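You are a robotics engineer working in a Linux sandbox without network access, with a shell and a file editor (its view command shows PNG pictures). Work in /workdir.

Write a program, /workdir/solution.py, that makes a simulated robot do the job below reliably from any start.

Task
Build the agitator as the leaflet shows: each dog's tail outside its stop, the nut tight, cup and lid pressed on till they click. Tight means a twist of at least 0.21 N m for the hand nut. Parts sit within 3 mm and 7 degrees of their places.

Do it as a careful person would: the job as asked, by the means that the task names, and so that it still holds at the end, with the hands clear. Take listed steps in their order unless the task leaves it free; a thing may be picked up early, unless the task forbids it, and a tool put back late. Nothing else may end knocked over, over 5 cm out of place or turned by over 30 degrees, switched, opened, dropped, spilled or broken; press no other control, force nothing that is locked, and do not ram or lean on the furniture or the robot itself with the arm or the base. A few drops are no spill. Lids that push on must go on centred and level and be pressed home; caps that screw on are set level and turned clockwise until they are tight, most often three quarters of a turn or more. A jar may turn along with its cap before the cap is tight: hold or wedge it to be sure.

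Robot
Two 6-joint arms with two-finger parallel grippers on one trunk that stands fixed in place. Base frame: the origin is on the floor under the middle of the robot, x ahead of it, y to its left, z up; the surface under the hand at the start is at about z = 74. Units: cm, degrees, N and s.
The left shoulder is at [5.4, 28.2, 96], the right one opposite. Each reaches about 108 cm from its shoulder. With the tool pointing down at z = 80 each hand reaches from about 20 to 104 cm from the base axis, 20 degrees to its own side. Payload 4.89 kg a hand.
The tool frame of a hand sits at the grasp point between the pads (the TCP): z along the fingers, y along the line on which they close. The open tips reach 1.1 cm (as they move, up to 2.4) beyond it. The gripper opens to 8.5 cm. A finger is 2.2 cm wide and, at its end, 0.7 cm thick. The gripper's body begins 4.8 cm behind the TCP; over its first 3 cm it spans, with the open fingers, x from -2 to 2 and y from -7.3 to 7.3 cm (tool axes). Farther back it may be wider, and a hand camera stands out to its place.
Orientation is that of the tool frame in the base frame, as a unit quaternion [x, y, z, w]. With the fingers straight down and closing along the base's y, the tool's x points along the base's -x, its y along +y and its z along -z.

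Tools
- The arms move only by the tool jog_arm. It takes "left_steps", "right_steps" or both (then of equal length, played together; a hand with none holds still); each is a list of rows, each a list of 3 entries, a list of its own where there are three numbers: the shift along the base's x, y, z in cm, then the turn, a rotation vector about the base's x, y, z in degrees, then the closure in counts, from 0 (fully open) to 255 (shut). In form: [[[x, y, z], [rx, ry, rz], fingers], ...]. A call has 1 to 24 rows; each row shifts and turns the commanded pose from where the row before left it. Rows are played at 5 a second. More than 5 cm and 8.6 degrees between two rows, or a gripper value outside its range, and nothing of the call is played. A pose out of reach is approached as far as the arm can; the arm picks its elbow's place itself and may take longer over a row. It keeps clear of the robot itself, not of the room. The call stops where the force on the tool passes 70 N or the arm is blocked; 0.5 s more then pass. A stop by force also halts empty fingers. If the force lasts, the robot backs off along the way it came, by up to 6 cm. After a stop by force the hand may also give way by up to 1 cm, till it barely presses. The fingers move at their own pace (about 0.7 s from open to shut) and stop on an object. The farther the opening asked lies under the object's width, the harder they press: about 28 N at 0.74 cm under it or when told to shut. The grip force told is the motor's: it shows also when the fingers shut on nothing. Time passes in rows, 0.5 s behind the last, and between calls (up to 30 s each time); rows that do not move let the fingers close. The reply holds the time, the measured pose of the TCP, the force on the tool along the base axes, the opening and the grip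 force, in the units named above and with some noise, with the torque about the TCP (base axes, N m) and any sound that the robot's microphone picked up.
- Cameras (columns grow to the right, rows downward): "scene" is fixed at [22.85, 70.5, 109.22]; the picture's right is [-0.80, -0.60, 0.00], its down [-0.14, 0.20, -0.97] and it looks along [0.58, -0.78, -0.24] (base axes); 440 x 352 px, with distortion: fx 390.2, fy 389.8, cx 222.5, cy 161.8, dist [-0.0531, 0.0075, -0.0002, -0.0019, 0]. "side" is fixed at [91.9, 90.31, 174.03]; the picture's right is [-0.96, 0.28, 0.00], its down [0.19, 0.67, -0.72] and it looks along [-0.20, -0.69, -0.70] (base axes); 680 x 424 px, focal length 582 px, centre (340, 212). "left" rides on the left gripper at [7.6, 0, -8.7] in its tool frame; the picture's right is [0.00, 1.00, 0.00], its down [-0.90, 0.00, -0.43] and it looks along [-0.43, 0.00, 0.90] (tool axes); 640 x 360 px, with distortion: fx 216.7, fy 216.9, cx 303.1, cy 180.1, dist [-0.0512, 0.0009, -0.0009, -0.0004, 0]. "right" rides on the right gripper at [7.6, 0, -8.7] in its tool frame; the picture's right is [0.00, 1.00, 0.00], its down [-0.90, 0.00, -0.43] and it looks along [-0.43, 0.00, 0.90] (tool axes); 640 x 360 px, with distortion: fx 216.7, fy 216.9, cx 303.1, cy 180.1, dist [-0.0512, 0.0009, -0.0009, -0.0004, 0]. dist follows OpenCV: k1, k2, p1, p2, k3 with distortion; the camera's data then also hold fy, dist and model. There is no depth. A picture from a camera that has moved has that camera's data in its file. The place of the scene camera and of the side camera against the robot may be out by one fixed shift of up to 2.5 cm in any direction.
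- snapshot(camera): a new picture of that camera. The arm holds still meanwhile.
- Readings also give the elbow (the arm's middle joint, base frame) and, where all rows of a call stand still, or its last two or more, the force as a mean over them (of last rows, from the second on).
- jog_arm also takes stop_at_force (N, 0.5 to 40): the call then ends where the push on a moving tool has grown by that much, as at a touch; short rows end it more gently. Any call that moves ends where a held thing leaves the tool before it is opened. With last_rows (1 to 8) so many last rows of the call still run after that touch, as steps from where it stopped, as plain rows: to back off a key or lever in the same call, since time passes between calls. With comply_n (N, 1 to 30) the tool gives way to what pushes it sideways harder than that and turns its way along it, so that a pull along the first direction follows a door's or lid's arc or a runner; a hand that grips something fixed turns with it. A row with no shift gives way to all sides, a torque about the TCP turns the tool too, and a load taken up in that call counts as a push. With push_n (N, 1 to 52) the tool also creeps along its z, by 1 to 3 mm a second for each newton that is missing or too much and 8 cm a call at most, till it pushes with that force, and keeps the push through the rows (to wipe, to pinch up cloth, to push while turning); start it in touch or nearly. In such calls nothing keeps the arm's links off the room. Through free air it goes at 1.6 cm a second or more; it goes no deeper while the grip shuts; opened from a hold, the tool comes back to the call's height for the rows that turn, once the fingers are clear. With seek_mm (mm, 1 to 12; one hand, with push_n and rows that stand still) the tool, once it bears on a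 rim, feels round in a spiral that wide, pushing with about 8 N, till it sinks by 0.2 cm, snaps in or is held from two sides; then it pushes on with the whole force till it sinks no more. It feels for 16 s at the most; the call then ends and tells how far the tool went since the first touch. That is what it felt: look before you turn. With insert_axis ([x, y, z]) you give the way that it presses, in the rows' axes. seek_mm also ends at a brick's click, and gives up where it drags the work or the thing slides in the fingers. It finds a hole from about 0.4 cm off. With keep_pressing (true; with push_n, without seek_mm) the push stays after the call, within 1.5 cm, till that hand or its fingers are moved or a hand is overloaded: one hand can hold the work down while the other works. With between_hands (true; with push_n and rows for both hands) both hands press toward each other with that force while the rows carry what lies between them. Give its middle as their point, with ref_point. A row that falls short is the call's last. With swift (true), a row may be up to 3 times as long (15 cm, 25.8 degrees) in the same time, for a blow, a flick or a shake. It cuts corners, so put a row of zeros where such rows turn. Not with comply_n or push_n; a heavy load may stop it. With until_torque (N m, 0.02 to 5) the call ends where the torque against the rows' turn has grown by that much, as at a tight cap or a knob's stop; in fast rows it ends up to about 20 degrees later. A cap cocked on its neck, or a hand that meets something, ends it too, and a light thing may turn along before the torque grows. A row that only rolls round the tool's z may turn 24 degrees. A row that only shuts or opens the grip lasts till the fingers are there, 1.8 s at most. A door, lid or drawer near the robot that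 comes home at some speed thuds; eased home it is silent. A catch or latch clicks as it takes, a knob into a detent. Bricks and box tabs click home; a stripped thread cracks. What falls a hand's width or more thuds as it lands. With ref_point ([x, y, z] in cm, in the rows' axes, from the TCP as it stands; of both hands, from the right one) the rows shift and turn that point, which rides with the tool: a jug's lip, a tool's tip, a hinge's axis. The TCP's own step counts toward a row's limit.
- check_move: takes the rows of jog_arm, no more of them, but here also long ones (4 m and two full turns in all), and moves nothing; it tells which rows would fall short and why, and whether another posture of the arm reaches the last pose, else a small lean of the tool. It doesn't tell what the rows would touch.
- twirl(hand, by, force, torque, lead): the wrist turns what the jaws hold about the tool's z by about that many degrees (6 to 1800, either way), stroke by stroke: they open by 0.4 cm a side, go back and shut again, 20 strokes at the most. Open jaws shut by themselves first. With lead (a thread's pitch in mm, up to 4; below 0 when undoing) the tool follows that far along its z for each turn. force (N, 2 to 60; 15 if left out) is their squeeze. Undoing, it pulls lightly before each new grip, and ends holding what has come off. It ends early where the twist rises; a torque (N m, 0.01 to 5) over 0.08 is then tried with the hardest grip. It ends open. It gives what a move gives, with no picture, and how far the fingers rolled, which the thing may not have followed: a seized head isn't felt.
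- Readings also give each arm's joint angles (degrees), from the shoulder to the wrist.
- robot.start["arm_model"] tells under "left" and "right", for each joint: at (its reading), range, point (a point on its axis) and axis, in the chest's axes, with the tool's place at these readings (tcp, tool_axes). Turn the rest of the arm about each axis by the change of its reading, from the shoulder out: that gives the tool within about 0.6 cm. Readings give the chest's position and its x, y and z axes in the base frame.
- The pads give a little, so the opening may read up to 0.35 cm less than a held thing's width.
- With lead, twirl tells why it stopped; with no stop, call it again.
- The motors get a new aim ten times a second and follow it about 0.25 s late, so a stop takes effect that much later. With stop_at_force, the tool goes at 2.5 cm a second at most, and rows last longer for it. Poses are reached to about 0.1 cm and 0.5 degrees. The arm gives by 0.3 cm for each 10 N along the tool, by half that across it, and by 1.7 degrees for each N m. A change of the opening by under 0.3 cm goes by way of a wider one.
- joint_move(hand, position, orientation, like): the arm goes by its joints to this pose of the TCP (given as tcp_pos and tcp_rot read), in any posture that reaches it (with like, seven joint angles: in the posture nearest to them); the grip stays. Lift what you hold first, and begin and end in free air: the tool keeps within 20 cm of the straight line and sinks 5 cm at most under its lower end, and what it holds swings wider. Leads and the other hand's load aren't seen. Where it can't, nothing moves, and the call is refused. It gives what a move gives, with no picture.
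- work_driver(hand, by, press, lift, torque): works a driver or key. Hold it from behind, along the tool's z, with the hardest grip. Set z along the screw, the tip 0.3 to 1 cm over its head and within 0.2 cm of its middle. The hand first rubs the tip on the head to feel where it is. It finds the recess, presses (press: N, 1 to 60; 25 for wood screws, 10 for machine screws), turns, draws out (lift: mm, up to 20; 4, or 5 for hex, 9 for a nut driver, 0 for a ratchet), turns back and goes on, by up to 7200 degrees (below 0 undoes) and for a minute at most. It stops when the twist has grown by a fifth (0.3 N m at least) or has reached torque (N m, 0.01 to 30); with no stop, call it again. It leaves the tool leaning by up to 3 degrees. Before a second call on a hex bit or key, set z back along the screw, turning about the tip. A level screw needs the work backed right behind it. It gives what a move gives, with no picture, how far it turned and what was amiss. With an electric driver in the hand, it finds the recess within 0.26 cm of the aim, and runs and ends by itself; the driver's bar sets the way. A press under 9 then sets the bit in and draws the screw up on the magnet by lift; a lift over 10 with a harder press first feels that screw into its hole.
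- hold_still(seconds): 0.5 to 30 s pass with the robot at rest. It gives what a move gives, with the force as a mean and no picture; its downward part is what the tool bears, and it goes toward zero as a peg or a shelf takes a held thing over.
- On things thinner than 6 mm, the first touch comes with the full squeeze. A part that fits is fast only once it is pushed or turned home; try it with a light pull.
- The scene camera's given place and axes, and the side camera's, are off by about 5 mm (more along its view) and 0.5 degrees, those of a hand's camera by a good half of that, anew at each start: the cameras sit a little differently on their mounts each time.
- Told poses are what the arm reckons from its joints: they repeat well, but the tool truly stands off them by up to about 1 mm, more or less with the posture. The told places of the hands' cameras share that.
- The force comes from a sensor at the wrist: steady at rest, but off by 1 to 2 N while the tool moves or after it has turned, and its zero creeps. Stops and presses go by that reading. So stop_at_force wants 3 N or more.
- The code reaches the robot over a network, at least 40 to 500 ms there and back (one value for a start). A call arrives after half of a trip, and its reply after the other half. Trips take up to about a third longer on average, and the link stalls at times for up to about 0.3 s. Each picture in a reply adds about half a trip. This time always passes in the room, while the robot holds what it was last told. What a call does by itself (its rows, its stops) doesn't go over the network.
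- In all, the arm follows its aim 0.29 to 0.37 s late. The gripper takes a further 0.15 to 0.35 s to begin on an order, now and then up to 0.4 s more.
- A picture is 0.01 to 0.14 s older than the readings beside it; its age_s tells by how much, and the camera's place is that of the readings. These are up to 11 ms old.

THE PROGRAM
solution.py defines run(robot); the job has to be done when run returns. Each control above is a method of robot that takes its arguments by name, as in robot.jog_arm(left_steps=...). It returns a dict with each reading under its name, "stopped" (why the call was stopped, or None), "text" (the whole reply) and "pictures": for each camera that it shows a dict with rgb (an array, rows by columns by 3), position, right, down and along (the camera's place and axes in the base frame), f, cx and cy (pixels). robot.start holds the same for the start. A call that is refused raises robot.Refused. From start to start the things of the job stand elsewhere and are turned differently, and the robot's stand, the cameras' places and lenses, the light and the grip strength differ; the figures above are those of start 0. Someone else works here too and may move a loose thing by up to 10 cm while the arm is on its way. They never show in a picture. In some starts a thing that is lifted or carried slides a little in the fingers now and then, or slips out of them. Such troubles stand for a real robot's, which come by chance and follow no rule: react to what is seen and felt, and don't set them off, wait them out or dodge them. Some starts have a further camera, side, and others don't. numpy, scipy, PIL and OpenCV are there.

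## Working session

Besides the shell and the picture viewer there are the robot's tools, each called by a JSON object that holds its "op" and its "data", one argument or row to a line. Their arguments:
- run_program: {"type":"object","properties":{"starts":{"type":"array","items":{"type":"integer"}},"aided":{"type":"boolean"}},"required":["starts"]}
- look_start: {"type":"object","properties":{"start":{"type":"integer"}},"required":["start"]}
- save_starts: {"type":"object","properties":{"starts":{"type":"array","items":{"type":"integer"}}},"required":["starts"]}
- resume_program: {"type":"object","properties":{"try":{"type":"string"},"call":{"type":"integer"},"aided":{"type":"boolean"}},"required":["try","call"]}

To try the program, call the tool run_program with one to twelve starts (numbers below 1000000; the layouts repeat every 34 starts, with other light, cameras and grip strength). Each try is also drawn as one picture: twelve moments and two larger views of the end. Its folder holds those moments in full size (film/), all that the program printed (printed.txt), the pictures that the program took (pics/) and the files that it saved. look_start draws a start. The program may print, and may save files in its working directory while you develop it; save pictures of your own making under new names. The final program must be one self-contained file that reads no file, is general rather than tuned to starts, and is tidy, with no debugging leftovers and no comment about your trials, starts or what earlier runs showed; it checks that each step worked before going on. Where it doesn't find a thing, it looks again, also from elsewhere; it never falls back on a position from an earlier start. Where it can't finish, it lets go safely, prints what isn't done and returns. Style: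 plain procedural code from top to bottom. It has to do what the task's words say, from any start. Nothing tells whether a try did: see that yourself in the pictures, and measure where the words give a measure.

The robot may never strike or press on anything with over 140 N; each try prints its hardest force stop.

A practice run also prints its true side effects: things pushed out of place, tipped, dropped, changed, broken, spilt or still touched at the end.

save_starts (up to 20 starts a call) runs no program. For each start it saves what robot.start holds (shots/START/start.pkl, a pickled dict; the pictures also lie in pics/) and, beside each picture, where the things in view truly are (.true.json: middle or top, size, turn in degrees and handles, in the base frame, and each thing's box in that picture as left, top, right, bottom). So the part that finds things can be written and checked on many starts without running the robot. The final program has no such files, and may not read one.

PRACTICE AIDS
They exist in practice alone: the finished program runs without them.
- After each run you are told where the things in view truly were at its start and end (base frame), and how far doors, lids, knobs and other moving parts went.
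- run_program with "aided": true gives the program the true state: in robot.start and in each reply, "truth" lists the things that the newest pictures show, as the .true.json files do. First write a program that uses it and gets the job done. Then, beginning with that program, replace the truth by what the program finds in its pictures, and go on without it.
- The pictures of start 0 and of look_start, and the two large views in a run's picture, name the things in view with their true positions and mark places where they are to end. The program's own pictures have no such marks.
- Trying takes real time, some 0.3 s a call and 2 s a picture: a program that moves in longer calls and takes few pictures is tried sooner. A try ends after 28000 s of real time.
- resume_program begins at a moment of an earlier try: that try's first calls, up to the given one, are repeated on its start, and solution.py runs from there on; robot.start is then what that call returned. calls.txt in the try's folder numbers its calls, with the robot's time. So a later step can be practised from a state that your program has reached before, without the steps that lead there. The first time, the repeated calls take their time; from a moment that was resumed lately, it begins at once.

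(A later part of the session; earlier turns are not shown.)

```bash
cd /workdir && cat src/g_run.py | head -130; cat dev/dbg.py dev/build.py; ls runs/039_start163/ runs/039_start163/pics | head -60
```

```text
# ---------------------------------------------------------------- the job

COUNTS = dict(ring=1, auger=1, cam=1, dog=4, disc=1, nut=1, cup=1, lid=1)
STEPS = [(kind, count + 1) for kind in COUNTS for count in range(COUNTS[kind])]


def count_built(kind):
    return sum(thing["kind"] == kind for thing in assembly())


def free_hand():
    """Stands a held part back where it was taken, or else just loosens the fingers."""
    hand = state["busy"]
    if state["held"]:
        part = state["held"][1]
        position, axes = tool_pose(hand)
        lifted = within_reach(hand, position + max(0.1, free_height() - part["pos"][2]) * UP, axes)
        if not shift(hand, lifted - position, 0.4, stop_at_force=4):
            set_down(*part["home"])
            return
    if hand:
        let_go(hand)


def note_seated(views, kind):
    """Notes the parts of a kind that have come to lie in their seats."""
    for pin in free_seats(kind):
        part = new_thing(kind, state["middle"])
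        put_in_seat(part, pin)
        if len(standing(kind)) < COUNTS[kind] and is_seated(views, part):
            state["things"].append(part)


def look_again(kind, variation):
    """Surveys the board anew; a part that has slipped may lie in its seat, beside it, or on its side."""
    views = survey(variation)
    if len(standing(kind)) < COUNTS[kind]:
        note_seated(views if kind in ("ring", "auger") else [look_into()], kind)
    if kind in RIGHTING_WAYS and not count_built(kind):
        find_fallen(views, kind)
    if kind == "dog":
        outline = find_stray(look_into())
        if outline is not None:
            clear_stray(outline, variation)
            survey(variation)


def do_step(kind, count):
    """Builds on one part, looking again and trying anew after a trouble; returns whether it worked."""
    state["heard"], hemmed_in = "", False
    for attempt in range(12):
        try:
            if not state["hands"]:
                locate_base()
                for hand in HANDS:
                    park(hand)
            if attempt or not state["measured"]:
                free_hand()
                look_again(kind, attempt)
            room = hemmed_in and loose(kind) and plan_room(loose(kind))
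            if room:
                relay(room)
            if count_built(kind) < count:
                mount(kind)
            if (kind, count) == ("dog", 4):
                straighten_dogs()
            if kind == "nut":
                tighten()
            if kind in ("cup", "lid"):
                press_home(kind, 5.4 if kind == "cup" else 2.3)
            return True
        except (Trouble, ValueError) as trouble:
            hemmed_in = isinstance(trouble, NoRoom)
            print(f"{kind}: {trouble}")
    return False


def build():
    """Does the steps in their order; returns the parts that are left."""
    for done, (kind, count) in enumerate(STEPS):
        if not do_step(kind, count):
            return [kind for kind, _ in STEPS[done:]]
    return []


def clear_hands():
    try:
        free_hand()
    except Trouble as trouble:
        print(f"letting go: {trouble}")
    try:
        if state["busy"]:
            park(state["busy"])
    except Trouble as trouble:
        print(f"drawing back: {trouble}")


def run(robot):
    state.update(robot=robot, reading=robot.start, heard="", held=None, busy=None, hands=[], things=[], balls={},
                 measured=False, board=75.0, closure={hand: 0 for hand in HANDS},
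                 camera_error={hand: np.zeros(6) for hand in HANDS},
                 arms={hand: read_arm(robot.start, hand) for hand in HANDS})
    left = build()
    clear_hands()
    print("Not done: " + ", ".join(left) if left else "The agitator is built.")


# ================= practice hooks (never part of the final program)
import pickle, time, base64, zlib
LOG=open('log.txt','w'); D=dict(n=0,pic=0,truth=None,t0=time.time(),ims=[])
def log(*a):
    t=state.get('reading',{}).get('time_s',0)
    LOG.write(f"[{D['n']:3d} {t:6.1f}] "+' '.join(str(np.round(x,2).tolist()) if isinstance(x,(np.ndarray,float,np.floating)) else str(x) for x in a)+'\n'); LOG.flush()
def say(*a):
    log(*a); print(D['n'],*[np.round(x,2).tolist() if isinstance(x,(np.ndarray,float,np.floating)) else x for x in a])
class Proxy:
    def __init__(s,r): s.r=r; s.start=r.start; s.Refused=r.Refused
    def __getattr__(s,name):
        def f(**k):
            r=getattr(s.r,name)(**k); D['n']+=1; D['sound']=D.get('sound',[])+([r['heard']] if r.get('heard') else [])
            if r.get('truth'): D['truth']=r['truth']
            h=k.get('hand') or ('left' if 'left_steps' in k else 'right' if 'right_steps' in k else None)
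            if h and h+'_tcp_pos' in r:
                rows=k.get(h+'_steps'); opts={a:b for a,b in k.items() if not a.endswith('steps')}
                d=np.sum([x[0] for x in rows],0) if rows else ''; a=np.sum([x[1] for x in rows],0) if rows else ''
                extra={a:b for a,b in r.items() if not a.startswith(('left','right','chest','time_s','stopped','text','pictures','truth'))}
                state['reading']=r
                for key in extra:
                    if 'leant' in key: note('LEANT '+key)
                log('  ',name,h[0],len(rows or []),d,np.round(a,1) if rows else '',rows[-1][2] if rows else '',opts or '','->',r[h+'_tcp_pos'],'F',r[h+'_wrist_force'],'T',r[h+'_ft_torque'],'w',r[h+'_gripper_width'],r[h+'_gripper_force'],('STOP '+r['stopped']) if r['stopped'] else '',extra or '')
                if name!='jog_arm' or 'seek_mm' in k: log(r['text'])
            return r
        return f
def true_pose(t):
    c=[from_truth(x) for x in D['truth'] or [] if NAMES.get(x['name'])==own_kind(t['kind'])]
    if not c: return None
    return min(c,key=lambda x:np.linalg.norm(x['pos']-t['pos']))
def vs_truth(t):
    x=true_pose(t)
    return '' if x is None else f" err {np.round(t['pos']-x['pos'],2).tolist()} {wrap(yaw_of(t['rot'])-yaw_of(x['rot']),360 if t['kind']=='dog' else 90):.1f} tilt {x['tilt']}"
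_look=look
def look(hand):
    v=_look(hand); v['truth']=D['truth']; D['pic']+=1; v['id']=f"{D['pic']:03d}"
    keep={k:state[k] for k in('things','camera_error','board','held','gripped','middle','forward','hands') if k in state}
    pickle.dump(dict(pic=v['lens'],hand=hand,tool=v['tool'],width=v['width'],state=keep,truth=D['truth'],call=D['n']),open(f"v{v['id']}.pkl",'wb'))
    log('look',v['id'],hand,'noise',v['noise'],'mount',(v['pos']-v['tool'][0])@v['tool'][1])
    return v
def report(views,groups,before):
    for g,(p,r) in zip(groups,before):
        t=g[0]; log('fit',views[-1].get('id'),t['kind'],t['place'],'by',t['pos']-p,np.round(turn_vector(t['rot']@r.T),1),'at',t['pos'],np.round(turn_vector(t['rot']@turn_z(-yaw_of(t['rot'])))[:2],1),round(yaw_of(t['rot']),1),'agree',np.array(agreement(views[-1],g)),vs_truth(t))
    v=views[-1]; v.setdefault('groups',[]); v['groups']+=[g for g in groups if not any(g[0] is x[0] for x in v['groups'])]
    if 'id' in v: cv2.imwrite(f"o{v['id']}.jpg",draw_view(v,v['groups'],sc=2,text=v['id']),[1,90])
_fit=fit; _follow=follow
def fit(views,groups,freedom,*a,**k):
    before=[(g[0]['pos'].copy(),g[0]['rot'].copy()) for g in groups]; _fit(views,groups,freedom,*a,**k)
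    if not D.get('quiet'): report(views,groups,before)
def follow(view,group,*a,**k):
    before=[(group[0]['pos'].copy(),group[0]['rot'].copy())]; q=D.get('quiet'); D['quiet']=1; r=_follow(view,group,*a,**k); D['quiet']=q
    if not q: report([view],[group],before)
    return r
def checkpoint(tag):
    keep={k:v for k,v in state.items() if k not in('robot','balls','views')}
    pickle.dump(dict(state=keep,call=D['n'],step=D.get('step')),open(f'ck_{tag}.pkl','wb')); log('CHECKPOINT',tag)
def restore(robot,blob):
    c=pickle.loads(zlib.decompress(base64.b64decode(blob))); state.update(c['state']); D['n']=c['call']; D['step']=c.get('step')
    state.update(robot=Proxy(robot),balls={})
    state['reading']=robot.start if 'left_tcp_pos' in robot.start else state['reading']; D['truth']=robot.start.get('truth')
    for i,t in enumerate(state['things']): t.setdefault('name',100+i)

def wrapf(name,before=None,after=None):
    f=globals()[name]
    def g(*a,**k):
        if before: before(*a,**k)
        r=f(*a,**k)
        if after: after(r,*a,**k)
        return r
    globals()[name]=g
def quiet(name):
    f=globals()[name]
    def g(*a,**k):
        q=D.get('quiet'); D['quiet']=1
        try: return f(*a,**k)
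        finally: D['quiet']=q
    globals()[name]=g
for n in ('identify','find_base','calibrate','find_leaflet','find_parts','find_fallen'): quiet(n)
def brief(p): return f"{p['hand'][0]}{p['lean']}{'T' if p['lean']==-50 else 'p' if p['way'].aside and p['way'].width>2 else ''}/{p['cost']:.0f}{'R' if 'rest' in p else ''}"
D['line']=[]
def note(x): D['line'].append(x); log('NOTE',x)
def flush():
    if D['line']: _print(' '.join(D['line'])); D['line']=[]
_print=print
def print(*a):
    log('PRINT',*a); D['line'].append('['+' '.join(a).replace('the ','').replace(' out of fingers','')+']')
wrapf('do_step',lambda kind,count:(D.update(step=STEPS.index((kind,count))),checkpoint(kind+str(count)),note(f"| {D['n']}:{kind}")))
wrapf('pick',lambda p:(log('PLAN',{a:b for a,b in p.items() if a!='part'}),note(brief(p))),lambda r,p:D.update(grip=state['reading'][p['hand']+'_gripper_force'],low=0))
wrapf('lower',lambda h,p,z,*a:D.update(low=D.get('low',0)+(a[-1]==5)))
wrapf('insert',None,lambda r,p:note(f"x{D['low']} {height_of(p['part'])-RELEASE[p['part']['kind']]:+.2f}"))
_merit=merit
def merit(views,group):
    D['merit']=_merit(views,group); return D['merit']
wrapf('is_seated',None,lambda r,views,part:(log('SEATED',r,part['kind'],'merit',D['merit'],vs_truth(part)),note(f"m{D['merit']:.2f}{'' if r else '!'}")))
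wrapf('crooked_dog',None,lambda r:note(f"crook{r[0]:.1f}"))
def after_identify(r,views,part,kinds,slack):
    if len(views)==1:
        v=views[0]; t=true_pose(part); log('IDENT',v['id'],part['kind'],r,part['pos'],round(yaw_of(part['rot'])),'up',part['rot'][:,2],vs_truth(part)); (r<.45 or part['kind']!='dog' or (t and t['tilt'])) and note(f"i{part['kind'][0]}{r:.2f}"+(f"({t['tilt']})" if t and t['tilt'] else ''))
        cv2.imwrite(f"o{v['id']}.jpg",draw_view(v,[[part]],sc=2,text=v['id']),[1,90])
wrapf('identify',None,after_identify)
wrapf('rim_brightness',None,lambda r,view,dog:(log('HOLE',view['id'],(true_pose(dog) or {}).get('tilt'),dog['pos'],yaw_of(dog['rot']),'ratio',r),r<0.8 and note(f'h{r:.2f}')))
def rel(p):
    part=p['part']; e=part['pos']-target_of(part['kind'],p['target'],0)[0]; h=yaw_of(tool_pose(p['hand'])[1]@FLIP)
    log('REL',part['kind'],brief(p),p['way'].heading,'tries',D['low'],'hand frame',(e@turn_z(h))[:2],'part frame',(e@part['rot'])[:2])
wrapf('insert',None,lambda r,p:rel(p))
def odd(r,v):
    T={}
    for x in r:
        for t in x.get('truth') or []:
            if NAMES.get(t['name']) not in (None,'leaflet','base') and (t['tilt']>4 or not 74.85<t['foot_top_z'][0]<75.05) and t['foot_top_z'][0]<84: T[NAMES[t['name']],tuple(t['centre'])]=t['tilt']
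    if T: note('ODD'+str(T).replace(' ',''))
wrapf('survey',None,odd)
wrapf('stroke',None,lambda r,h,lean,angle,*a:(log('STROKE',h,lean,angle,r),D.setdefault('tw',[]).append((angle,r))))
wrapf('tighten',None,lambda r:note(f"grip {D.get('grip')} strokes {len(D['tw'])} "+','.join(f"{'L'*(a>50)}{t:.2f}" for a,t in D['tw'] if a<50 or t>.1)))
wrapf('touch',None,lambda r,h,rad:note(f't{r[1]-h:+.2f}'))
wrapf('survey',lambda v:note(f"S{v}@{D['n']}"),lambda r,v:[log('FOUND',t['kind'],t['place'],t['pos'],round(yaw_of(t['rot']),1),'merit',merit(r,[t])) for t in state['things']]+[log('board',state['board'],'cam',*state['camera_error'].values(),'wall',*state['wall'])])
wrapf('find_fallen',None,lambda r,views,kind:note('F:'+','.join(f"{t['kind']}{merit(views,[t]):.2f}" for t in standing(kind))))
wrapf('find_stray',None,lambda r,view:r is not None and note(f"stray v{view['id']} {len(r)*(0.3*CELL)**2:.1f}"))
wrapf('clear_stray',None,lambda r,o,v:note('cleared'))
wrapf('grip',lambda p:log('GRIP',{a:b for a,b in p.items() if a not in('part','rest','place')}))
_run=run
def run(robot):
    D['truth']=robot.start.get('truth')
    try:
        if 'BLOB' in globals():
            restore(robot,BLOB); resumed()
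        else: _run(Proxy(robot))
    finally:
        note(f"| end {D['n']} {state['reading']['time_s']:.0f}s {D.get('sound')}"); flush()
# build.py [main.py [checkpoint.pkl]] : without arguments the clean program
import sys,glob,base64,zlib,pickle
s=''.join(open(f).read() for f in sorted(glob.glob('/workdir/src/*.py')))
if len(sys.argv)>1:
    s+='\n\n'+open('/workdir/dev/draw.py').read()+open('/workdir/dev/dbg.py').read()
    if len(sys.argv)>2:
        b=open(sys.argv[2],'rb').read(); s+=f'\nBLOB={base64.b64encode(zlib.compress(b))!r}\n'; print('resume at call',pickle.loads(b)['call'])
    s+=open(sys.argv[1]).read()
open('/workdir/solution.py','w').write(s); compile(s,'solution.py','exec'); print(len(s.splitlines()),'lines')
runs/039_start163/:
calls.txt
film
film.png
pics
printed.txt
solution.py

runs/039_start163/pics:
000_left.json
000_left.png
000_right.json
000_right.png
000_scene.json
000_scene.png
000_side.json
000_side.png
001_left.json
001_left.png
002_right.json
002_right.png
007_left.json
007_left.png
010_left.json
010_left.png
012_left.json
012_left.png
015_left.json
015_left.png
017_left.json
017_left.png
020_left.json
020_left.png
024_right.json
024_right.png
026_right.json
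026_right.png
028_right.json
028_right.png
031_right.json
031_right.png
034_right.json
034_right.png
036_right.json
036_right.png
039_right.json
039_right.png
047_left.json
047_left.png
049_left.json
049_left.png
059_left.json
059_left.png
063_left.json
063_left.png
066_left.json
066_left.png
072_left.json
072_left.png
075_left.json
```

```bash
cd /workdir && cat src/f_steps.py
```

```text
# ---------------------------------------------------------------- taking and placing a part

ON_BOARD = (0.5, 0.5, 0.02, 0, 0, 5)


def grasp_of(plan):
    part, way = plan["part"], plan["way"]
    heading = plan["pick"] if way.heading is None else yaw_of(part["rot"]) + way.heading
    return grasp_pose(way, plan["lean"], part["pos"], heading, tilt_of(part["rot"]))


def grip(plan):
    """Comes in the last bit, shuts the fingers on the part and notes how it is held."""
    part, hand, way = plan["part"], plan["hand"], plan["way"]
    position, rotation = grasp_of(plan)
    out = way_out(rotation, part["rot"])
    settle(hand, position + 2.2 * out, rotation, 0.07, 2)
    shift(hand, ((position - tool_pose(hand)[0]) @ out) * out, 0.3, stop_at_force=6)
    if (tool_pose(hand)[0] - position) @ out > 0.3:
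        shift(hand, 4 * out)
        raise Trouble(f"the fingers met something over the {part['kind']}")
    set_opening(hand, -1)
    if abs(opening(hand) - way.width) > way.slack:
        set_opening(hand, way.width + way.gap)
        shift(hand, 4 * out)
        raise Trouble(f"the fingers did not get the {part['kind']}")
    now, axes = tool_pose(hand)
    part["pos"] = part["pos"] + ((now - position) @ axes[:, 1]) * axes[:, 1]
    part.update(grip=(now + (fingertip(way.width) - 0.4) * axes[:, 2] - part["pos"]) @ part["rot"],
                width=opening(hand), home=(now, axes, out))
    note_held(hand, part)
    state["gripped"] = state["held"][2:]


def pick(plan):
    """Looks at the part twice on the way in, grips it and lifts it a little."""
    part, hand = plan["part"], plan["hand"]
    ask_opening(hand, plan["way"].width + plan["way"].gap)
    position, rotation = grasp_of(plan)
    out = way_out(rotation, part["rot"])
    travel(hand, position + 6 * out, rotation)
    views = [look(hand)]
    if follow(views[0], [part], NEARBY, ON_BOARD)[0] < 0.3:
        raise Trouble(f"the {part['kind']} is not where it was")
    position, rotation = grasp_of(plan)
    move(hand, [(position + 2.2 * out, rotation)])
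    views.append(look(hand))
    fit(views, [[part]], (0.5, 0.5, 0.1, 0, 0, 5), (2, 1.5))
    if agreement(views[1], [part])[0] < 0.25:
        raise Trouble(f"the {part['kind']} is not where it was")
    grip(plan)
    shift(hand, 1.0 * UP, 0.5)


def watch_held(view):
    """Finds how the part lies in the fingers: near to how it was gripped, unless it has clearly slid."""
    hand, part = state["held"][:2]
    position, axes = tool_pose(hand)
    part["pos"], part["rot"] = position + axes @ state["gripped"][0], axes @ state["gripped"][1]
    if part["kind"] == "dog":
        fit([view], [[part]], (0.1, 0.1, 0.03, 1, 1, 2))
        note_held(hand, part)
        return
    if part["kind"] == "nut":
        spread, freedom = (0.15, 0.04, 0, 1, 3, 0), (0.1, 0.1, 0.03, 1, 1, 0)
    else:
        spread, freedom = (0.25, 0.03, 0.45, 1, 4, 3), (0.1, 0.1, 0.1, 1.5, 1.5, 3)
    level = turn_z(yaw_of(axes @ FLIP))
    slides = np.random.default_rng(0).normal(size=(6000, 6)) * np.linspace(0.3, 1.5, 6000)[:, None] * spread
    slid = follow(view, [part], np.hstack([slides[:, :3] @ level.T, slides[:, 3:] @ level.T]), freedom, 4, 0.05)[1]
    note_held(hand, part)
    if slid:
        state["gripped"] = state["held"][2:]


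def carry(position, rotation):
    """Takes the held part to a pose of the tool, low over the board and rising only where it has to."""
    hand, part, offset, held_axes = state["held"]
    radius, half, base = radius_of(part["kind"]), top_of(part["kind"]) / 2, the("base")["pos"]
    middle = offset + half * held_axes[:, 2]
    now, axes = tool_pose(hand)
    start, end = now + axes @ middle, position + rotation @ middle
    keep_out = radius_of("base") + radius + 0.5
    line = between(hand, (start, axes), (np.array([*end[:2], start[2]]), rotation), 2.8)
    over_base = flat_distance(end, base) < keep_out or start[2] > state["board"] + 9 \
        or min(flat_distance(place, base) for place, _ in line) < 0.6 * keep_out
    poses, height = [], start[2]
    for place, axes in line:
        if flat_distance(place, base) < keep_out and over_base:
            height = max(height, free_height() + half)
        elif flat_distance(place, base) < keep_out and poses:
            place = base + (place - base) * keep_out / flat_distance(place, base)
        upright, tipped = abs(axes[2] @ held_axes[:, 2]), np.linalg.norm(axes[:2] @ held_axes[:, 2])
        size, depth = np.hypot(radius, half * tipped), half * upright + radius * tipped
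        for place[2] in np.arange(height, height + 40, 0.5):
            pose = within_reach(hand, place - axes @ middle, axes), axes
            load = [*pose[0] + axes @ middle + (size - depth) * UP, size]
            if clearance(np.vstack([placed_balls(hand, *pose, part["width"]), load]), standing()) > 0.9:
                break
        height = place[2]
        if poses and pose[0][2] > poses[-1][0][2] + 0.1:
            poses.append((np.array([*poses[-1][0][:2], pose[0][2]]), poses[-1][1]))
        poses.append(pose)
    move(hand, poses + [(position, rotation)])


def let_go(hand):
    state["held"] = None
    set_opening(hand, opening(hand) + LET_GO)


def set_down(position, rotation, out):
    hand = state["held"][0]
    carry(position + 2 * UP, rotation)
    shift(hand, -2.5 * UP, 0.15, stop_at_force=4)
    let_go(hand)
    shift(hand, 5 * out, 1.0)


def relay(plan):
    """Takes a part to another place on the board."""
    if not plan:
        raise NoRoom("the part is out of reach")
    spot, _, tilt = plan["place"]
    position, rotation = grasp_pose(plan["way"], plan["lean"], spot, plan["put"], tilt)
    pick(plan)
    set_down(position, rotation, way_out(rotation, tilt))
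    plan["part"].update(plan["rest"])


def aim(part, pin, height, aside=(0, 0, 0)):
    """The tool's pose that stands the held part upright at a height over its seat."""
    _, _, offset, held_axes = state["held"]
    spot, yaw = target_of(part["kind"], pin, height)
    now = yaw_of(part["rot"])
    axes = turn_z(now if yaw is None else now + wrap(yaw - now, 360 if part["kind"] == "dog" else 90)) @ held_axes.T
    return spot + aside - axes @ offset, axes


def check_both(hand, part):
    view = check_base(hand)
    if part["kind"] == "dog":
        fit([view], [[the("cam")]], (0.05, 0.05, 0.03, 0, 0, 2), (2, 1.5, 1.5))
    watch_held(view)


def height_of(part):
    return part["pos"][2] - the("base")["pos"][2]


def lower(hand, part, height, stride, force):
    return shift(hand, (height - height_of(part)) * UP, stride, stop_at_force=force)


def bring(plan):
    """Carries the held part over its seat."""
    part, hand, pin, kind = plan["part"], plan["hand"], plan["target"], plan["part"]["kind"]
    spot = target_of(kind, pin, max(ENTRY[kind], STUD_TOP) + 1.5)[0]
    carry(*grasp_pose(plan["way"], plan["lean"], spot, plan["put"]))
    if kind == "dog" and abs(opening(hand) - part["width"]) > 0.021:
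        raise Trouble("the dog has turned in the fingers")
    check_both(hand, part)
    move(hand, [aim(part, pin, height_of(part))], 1.0)
    if lower(hand, part, ENTRY[kind] + 0.5, 0.5, 6):
        raise Trouble(f"the {kind} met something on its way down")


def insert(plan):
    """Lowers the held part into its seat; where it stands on the edge, it tries again a little aside."""
    part, hand, pin, kind = plan["part"], plan["hand"], plan["target"], plan["part"]["kind"]
    inside = ENTRY[kind] - min(0.8, ENTRY[kind] - RELEASE[kind] - 0.2)
    stretch = turn_z(yaw_of(tool_pose(hand)[1] @ FLIP)) * [1 + abs(plan["lean"]) / 40, 1, 1]
    for attempt in range(16):
        if attempt % 4 == 0:
            check_both(hand, part)
        aside = 0.055 * np.sqrt(attempt) * stretch @ turn_z(137.5 * attempt)[:, 0]
        settle(hand, *aim(part, pin, ENTRY[kind] + 0.4, aside), 0.04 if kind == "dog" else 0.06)
        lower(hand, part, inside - 0.25, 0.1, 5)
        if height_of(part) < inside:
            break
        shift(hand, (ENTRY[kind] + 0.4 - height_of(part)) * UP)
    else:
        raise Trouble(f"the {kind} does not go on")
    if height_of(part) > RELEASE[kind] + 0.7:
        check_base(hand)
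    for _ in range(3):
        if height_of(part) > RELEASE[kind] + 0.7:
            lower(hand, part, RELEASE[kind] + 0.5, 0.4, 4)
    if height_of(part) > RELEASE[kind]:
        lower(hand, part, RELEASE[kind] - 0.5, 0.1, 4)


def put_in_seat(part, pin):
    """Notes a part as lying in its seat; the nut lies higher until it is screwed down."""
    kind = part["kind"]
    spot, yaw = target_of(kind, pin, RELEASE[kind] if kind == "nut" else SEAT[kind])
    part.update(pos=spot, rot=turn_z(yaw or 0.0), place="built")


def is_seated(views, part):
    """Whether the views show a part where it has been noted; a dog may be turned on its pin."""
    trial = dict(part)
    if part["kind"] == "dog":
        swings = np.outer(np.arange(-24, 25, 2), [0, 0, 0, 0, 0, 1.0])
        displace([trial], swings[scan(views, [trial], swings).argmax()])
    fit(views, [[trial]], (0.15, 0.15, 0.1, 0, 0, 5))
    shown = merit(views, [trial]) > (0.38 if part["kind"] == "dog" else 0.3)
    turned = part["kind"] == "cam" and abs(wrap(yaw_of(trial["rot"]) - yaw_of(part["rot"]))) > 6
    return shown and not turned and np.linalg.norm(trial["pos"] - part["pos"]) < 0.3


def get_plan(parts, planner):
    """A planner's plan for one of the parts; a part that lies awkwardly is first stood in a better place."""
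    plan = planner([part for part in parts if part["rot"][2, 2] > 0.999] or parts)
    part = plan["part"] if plan else parts[0]
    leaning = part["rot"][2, 2] <= 0.999
    if not plan or plan["cost"] > 50 or leaning:
        detour = plan_relay(part, part["kind"], planner, WAYS[part["kind"]])
        if detour and (not plan or detour["cost"] < plan["cost"] or leaning):
            relay(detour)
            plan = planner([part])
    if not plan:
        raise NoRoom(f"the {part['kind']} is out of reach")
    return plan


def tip_over(plan):
    """Pinches a dog with the fingers leaning far back, leans them forward and sets it down on its next side."""
    dog, hand = plan["part"], plan["hand"]
    spot, rotation = dog["pos"], turn_z(yaw_of(dog["rot"]))
    pick(plan)
    position, axes = tool_pose(hand)
    pivot = dog["pos"] + (0.6 if dog["kind"] == "lying dog" else DOG_HEIGHT / 2) * UP
    spins = [turn(-angle * axes[:, 1]) for angle in np.linspace(0, TIP_TO - TIP_FROM, 13)]
    move(hand, [(pivot + UP + spin @ (position - pivot), spin @ axes) for spin in spins])
    shift(hand, -2.7 * UP, 0.12, stop_at_force=3)
    let_go(hand)
    shift(hand, 4 * UP, 1.0)
    dog.update(pos=spot, rot=rotation, place="table",
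               kind="dog" if dog["kind"] == "lying dog" else "lying dog")


def ready_dogs():
    """Looks closely at the loose dogs; while none of them stands upright, it tips one over."""
    for _ in range(4):
        for dog in loose("dog"):
            if not dog.get("inspected"):
                inspect(dog)
        dogs = loose("dog")
        if not dogs or any(dog["kind"] == "dog" for dog in dogs):
            return
        plan = get_plan(dogs, plan_tipping)
        while plan["part"]["kind"] != "dog":
            tip_over(plan)
        plan["part"]["inspected"] = False
    raise Trouble("a dog does not stand up")


def stand_up(part):
    """Stands a fallen part upright; one whose top is out of reach is first laid down another way."""
    kind = own_kind(part["kind"])
    if not plan_righting([part]):
        part.update(described_as(part, "upturned " + kind))
        relay(plan_relay(part, "lying " + kind, plan_righting, WAYS[part["kind"]]))
    part.update(described_as(part, kind))
    relay(plan_relay(part, kind, plan_mounting, RIGHTING_WAYS[kind]))


def clear_stray(outline, variation):
    """Takes a dog that lies astray on the cam, with this outline, back to the board."""
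    middle = outline.mean(0)
    dog = new_thing("stray dog", [*middle[:2], the("base")["pos"][2] + SEAT["dog"]])
    places = {key: (spot, range(0, 360, 45), np.eye(3)) for key, spot in enumerate(free_spots(dog, 3.0))}
    plan = cheapest(plan_grasps(dog, places, stray_ways(outline - middle, variation)).values())
    if not plan:
        raise Trouble("there is no room to grip the dog on the cam")
    position, rotation = grasp_of(plan)
    ask_opening(plan["hand"], plan["way"].width + plan["way"].gap)
    travel(plan["hand"], position + 3 * UP, rotation)
    grip(plan)
    shift(plan["hand"], 2.5 * UP, 0.5)
    set_down(*grasp_pose(plan["way"], plan["lean"], places[plan["target"]][0], plan["put"]), UP)


def mount(kind):
    """Takes one part of a kind from the board to its seat."""
    if kind == "dog":
        ready_dogs()
    elif loose(kind) and loose(kind)[0]["kind"] != kind:
        stand_up(loose(kind)[0])
        find_fallen(survey(0), kind)
    parts = [part for part in loose(kind) if part["kind"] == kind]
    if not parts:
        raise Trouble(f"no {kind} is seen to stand on the board")
    plan = get_plan(parts, plan_mounting)
    part, hand = plan["part"], plan["hand"]
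    pick(plan)
    bring(plan)
    insert(plan)
    let_go(hand)
    shift(hand, 5 * UP)
    view = check_base(hand)
    put_in_seat(part, plan["target"])
    if not is_seated([view], part) and not is_seated([look_into()], part):
        part["place"] = "table"
        raise Trouble(f"the {kind} does not show in its seat")


def crooked_dog():
    """Looks at the dogs from above; returns how far the worst one is turned from its place, the dog and its pin."""
    view, cam, errors = look_into(), the("cam"), []
    fit([view], [[cam]], (0.05, 0.05, 0.03, 0, 0, 2), (2, 1.5, 1.5))
    for pin in range(4):
        spot, yaw = target_of("dog", pin, SEAT["dog"])
        dog = min(standing("dog"), key=lambda dog: flat_distance(dog["pos"], spot))
        put_in_seat(dog, pin)
        follow(view, [dog], np.outer(np.arange(-24, 25, 2), [0, 0, 0, 0, 0, 1.0]), (0.08, 0.08, 0.03, 0, 0, 8))
        errors.append((abs(wrap(yaw_of(dog["rot"]) - yaw)), pin, dog))
    return max(errors)


def straighten_dogs():
    """Turns each dog on its pin until its tail lies where it belongs, outside its stop."""
    for _ in range(6):
        error, pin, dog = crooked_dog()
        if error < 4.5:
            return
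        options = [(found[0] + abs(lean), hand, way, lean)
                   for hand, way, lean in itertools.product(state["hands"], WAYS["dog"], LEANS)
                   for found in [best_heading(hand, way, lean, place_of(dog), standing(but=dog))]
                   if found]
        if not options:
            break
        _, hand, way, lean = min(options)
        plan = dict(part=dog, hand=hand, way=way, lean=lean)
        ask_opening(hand, way.width + LET_GO + 0.1)
        position, rotation = grasp_of(plan)
        travel(hand, position + 3 * UP, rotation)
        check_base(hand)
        grip(plan)
        move(hand, [aim(dog, pin, height_of(dog))])
        let_go(hand)
        put_in_seat(dog, pin)
        shift(hand, 5 * UP)
    raise Trouble("a dog stays crooked")


# ---------------------------------------------------------------- tightening and pressing

SWING, NUT_GRIP, NUT_HEIGHT = 50, WAYS["nut"][0], 1.5


def twist_on(hand):
    return state["reading"][hand + "_ft_torque"][2]


def stroke(hand, lean, angle, pace, limit):
    """Turns the nut clockwise once, pressing the base onto the board; returns the twist that it took (N m).

    The sensor's zero shifts as the tool turns, so the twist is counted from the reading after letting go."""
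    spot = target_of("nut", 0, SEAT["nut"] + 0.1)[0]
    position, rotation = grasp_pose(NUT_GRIP, lean, spot, outward(hand, spot) + angle / 2)
    move(hand, [(position + 0.3 * UP, rotation)])
    settle(hand, position, rotation, 0.08, 2)
    unloaded = twist_on(hand)
    set_opening(hand, -1)
    if abs(opening(hand) - NUT_GRIP.width) > 0.3:
        raise Trouble("the fingers did not get the nut")
    growth = max(0.1, limit - (twist_on(hand) - unloaded))
    stopped = play(hand, [(np.zeros(3), -pace * UP)] * int(angle / pace), push_n=6, until_torque=growth,
                   ref_point=(spot + 0.8 * UP - position).tolist())
    loaded = max(twist_on(hand), unloaded + limit) if stopped else twist_on(hand)
    set_opening(hand, NUT_GRIP.width + 0.8)
    return loaded - twist_on(hand)


def tighten():
    """Runs the nut down in long strokes and tightens it in short, slow ones."""
    spot = target_of("nut", 0, SEAT["nut"])[0]
    hand, lean = upright_hand(spot + 6 * UP, SWING)
    ask_opening(hand, NUT_GRIP.width + 1.4)
    position, rotation = grasp_pose(NUT_GRIP, lean, spot, outward(hand, spot) + SWING)
    travel(hand, position + 4 * UP, rotation)
    check_base(hand)
    position += (the("base")["pos"] - spot) * [1, 1, 0]
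    settle(hand, position + 3 * UP, rotation, 0.08, 2)
    if shift(hand, -2.7 * UP, 0.3, stop_at_force=5):
        raise Trouble("the fingers met something over the nut")
    the("nut")["pos"][2] = spot[2]
    twist, tight = 0.0, 0
    for limit in (0.4, 0.32, 0.4, 0.28) * 25:
        if twist < 0.12 and not tight:
            twist = stroke(hand, lean, 2 * SWING, 7.2, 0.25)
        else:
            check_base(hand)
            twist = stroke(hand, lean, 36, 2, limit)
            tight += twist > 0.24
        if tight == 4:
            break
    shift(hand, 5 * UP)
    if not tight:
        raise Trouble("the nut does not get tight")
    hand, height = touch(SEAT["nut"] + NUT_HEIGHT, 1.3)
    shift(hand, 3 * UP)
    if height > SEAT["nut"] + NUT_HEIGHT + 0.3:
        raise Trouble("the nut is stiff but not down")


def press_home(kind, height):
    """Presses on the middle of the cup or the lid, a little harder each time, until it clicks."""
    if "snap" in state["heard"]:
        return
    hand, _ = touch(SEAT[kind] + height, 1.3)
    for _ in range(12):
        if "snap" not in state["heard"]:
            shift(hand, -0.3 * UP)
    shift(hand, 6 * UP, 1.0)
    if "snap" not in state["heard"]:
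        raise Trouble(f"the {kind} does not click")
```

View /workdir/runs/039_start163/film.png

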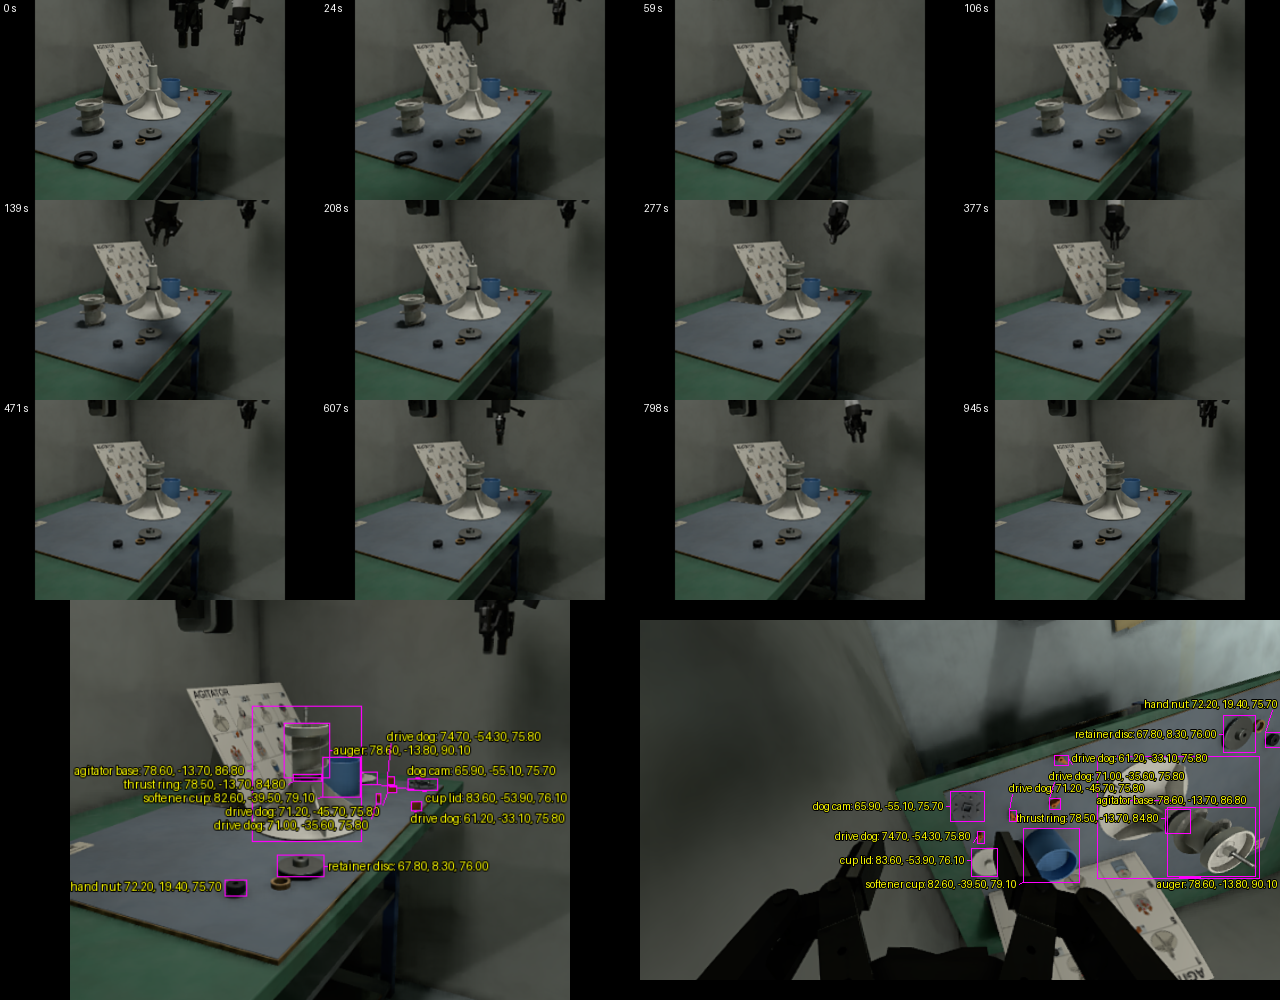

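View /workdir/runs/039_start167/film.png

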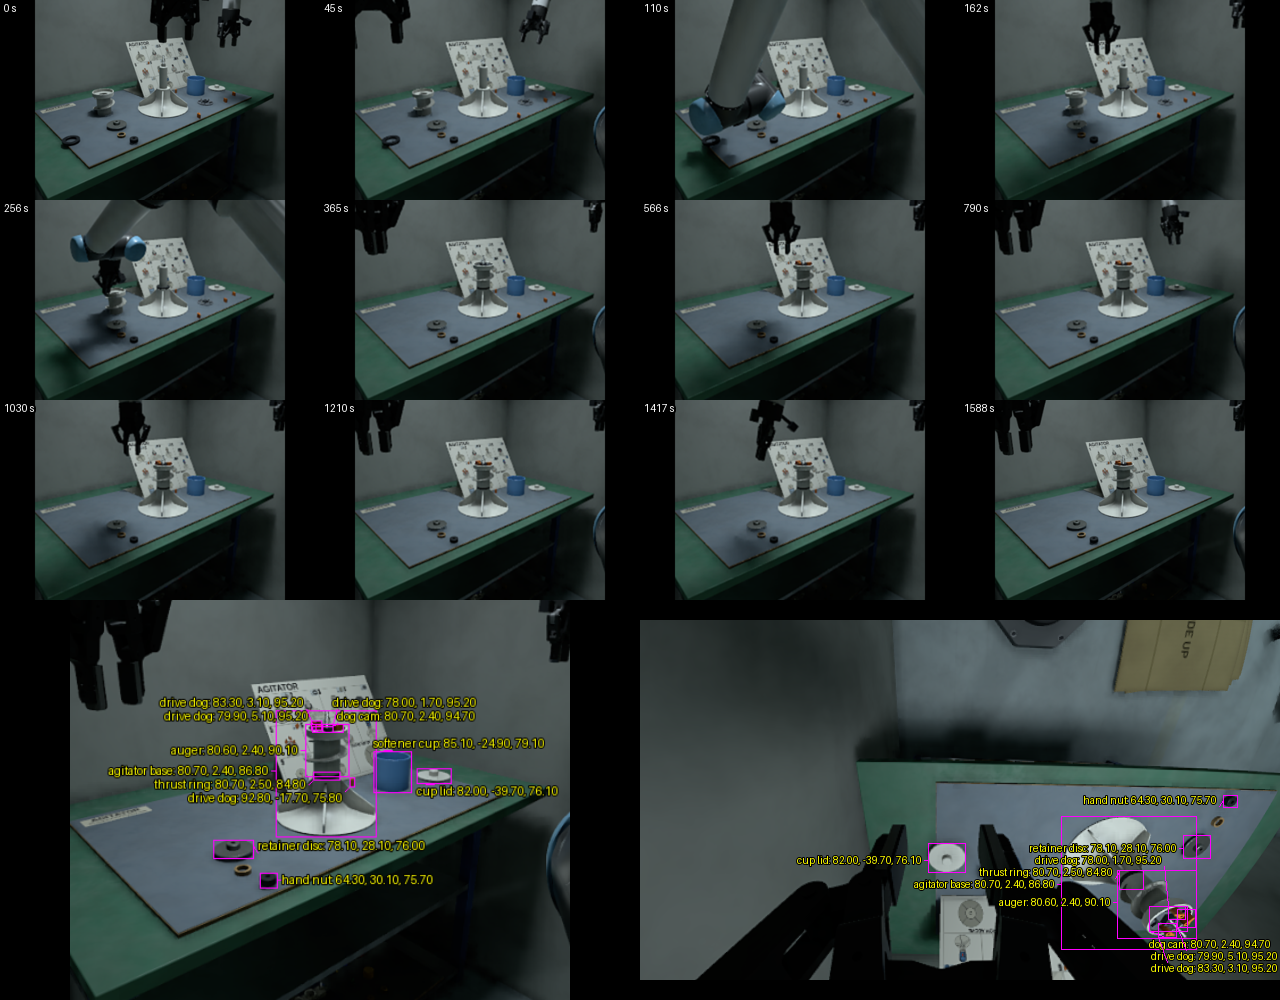

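```bash
cd /workdir && cat runs/039_start163/pics/026_right.json; echo; cat dev/off.py dev/draw.py | head -80; ls runs/039_start167/pics | grep png | tail -45 | tr '\n' ' '; tail -50 runs/039_start167/calls.txt | tr '\n' ';'
```

```text
{"position": [59.7, -26.13, 107.78], "right": [-0.4841, 0.8751, -0.0022], "down": [0.4943, 0.2755, 0.8245], "along": [0.7222, 0.3981, -0.5658], "f": 216.7, "cx": 303.1, "cy": 180.1, "fy": 216.9, "dist": [-0.0512, 0.0009, -0.0009, -0.0004, 0], "model": "radial", "age_s": 0.107}
# offline helpers: loads the source pieces
import sys,pickle,glob,json,os,time
def load_src(*names):
    g={}
    for n in sorted(glob.glob('/workdir/src/*.py')):
        if names and os.path.basename(n)[0] not in names: continue
        exec(compile(open(n).read(),n,'exec'),g)
    return g
def draw_view(view,groups,half=None,sc=3,mask=True,text=''):
    img=view['lens']['rgb'][:,:,::-1].astype(np.float32)
    us=[project(view,visible_edges(view,g)[0]) for g in groups]
    allu=np.vstack(us+[np.zeros((0,2))])
    x0,y0,w,h=0,0,640,360
    if half and len(allu):
        c=(allu.max(0)+allu.min(0))/2; x0=int(np.clip(c[0]-half,0,640-2*half)); y0=int(np.clip(c[1]-half,0,360-2*half)); w=h=2*half
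    elif half: w=h=2*half
    img=img[y0:y0+h,x0:x0+w]; img=(255*np.clip(img/np.percentile(img,99.5),0,1)**.7).astype(np.uint8)
    img=cv2.resize(img,None,fx=sc,fy=sc,interpolation=cv2.INTER_CUBIC)
    if mask:
        m=cv2.resize(view['free'][y0:y0+h,x0:x0+w].astype(np.uint8),None,fx=sc,fy=sc,interpolation=cv2.INTER_NEAREST)
        cv2.drawContours(img,cv2.findContours(m,cv2.RETR_LIST,cv2.CHAIN_APPROX_SIMPLE)[0],-1,(0,160,160),1)
    for k,u in enumerate(us):
        for a in (u-[x0,y0]+.5)*sc-.5: cv2.circle(img,(int(round(a[0])),int(round(a[1]))),1,[(0,0,255),(0,255,0),(255,0,255)][k%3],-1)
    cv2.putText(img,text,(3,14),0,0.5,(0,255,255),1)
    return img
def tile(ims,cols,out):
    ims=list(ims)
    while len(ims)%cols: ims.append(ims[0]*0)
    cv2.imwrite(out,np.vstack([np.hstack(ims[r:r+cols]) for r in range(0,len(ims),cols)]))
NAMES={'agitator base':'base','thrust ring':'ring','auger':'auger','dog cam':'cam','drive dog':'dog','retainer disc':'disc','hand nut':'nut','softener cup':'cup','cup lid':'lid','leaflet':'leaflet'}
def from_truth(t):
    k=NAMES.get(t['name'])
    if not k: return None
    p=np.array([*t['centre'][:2],t['foot_top_z'][0]]); y=t['yaw']
    if k=='dog': p=p+turn_z(y)@[-.17,-.57,0]; y+=67
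    if k=='leaflet': y+=90; p=p+turn_z(y)@[-9.65,0,0]
    return dict(new_thing(k,p,y),tilt=t['tilt'])
593_left.png 595_left.png 597_left.png 600_right.png 602_right.png 604_right.png 607_right.png 609_right.png 611_right.png 613_right.png 616_right.png 619_right.png 621_right.png 625_left.png 627_left.png 629_left.png 631_left.png 634_left.png 636_left.png 639_right.png 641_right.png 643_right.png 645_right.png 647_right.png 649_right.png 651_right.png 654_right.png 657_right.png 659_right.png 664_left.png 666_left.png 668_left.png 670_left.png 672_left.png 674_left.png 677_right.png 679_right.png 681_right.png 683_right.png 685_right.png 687_right.png 689_right.png 692_right.png 696_right.png 698_right.png 594 1449.6 s snapshot;595 1464.0 s jog_arm;596 1464.4 s snapshot;597 1470.9 s jog_arm;598 1474.7 s jog_arm;599 1475.2 s snapshot;600 1481.7 s jog_arm;601 1483.2 s jog_arm;602 1483.7 s snapshot;603 1485.4 s jog_arm;604 1485.8 s snapshot;605 1487.8 s jog_arm;606 1492.4 s jog_arm;607 1496.0 s jog_arm;608 1496.5 s snapshot;609 1499.2 s jog_arm;610 1499.7 s snapshot;611 1502.3 s jog_arm;612 1502.8 s snapshot;613 1507.6 s jog_arm;614 1508.0 s snapshot;615 1511.2 s jog_arm;616 1511.6 s snapshot;617 1515.0 s jog_arm;618 1515.4 s snapshot;619 1519.5 s jog_arm;620 1523.0 s jog_arm;621 1523.5 s snapshot;622 1526.0 s jog_arm;623 1526.5 s snapshot;624 1529.5 s jog_arm;625 1530.0 s snapshot;626 1534.6 s jog_arm;627 1535.0 s snapshot;628 1538.8 s jog_arm;629 1539.2 s snapshot;630 1542.4 s jog_arm;631 1542.9 s snapshot;632 1559.3 s jog_arm;633 1559.7 s snapshot;634 1566.1 s jog_arm;635 1569.9 s jog_arm;636 1570.4 s snapshot;637 1576.8 s jog_arm;638 1578.3 s jog_arm;639 1578.8 s snapshot;640 1580.4 s jog_arm;641 1580.8 s snapshot;642 1583.0 s jog_arm;643 1587.8 s jog_arm;
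```

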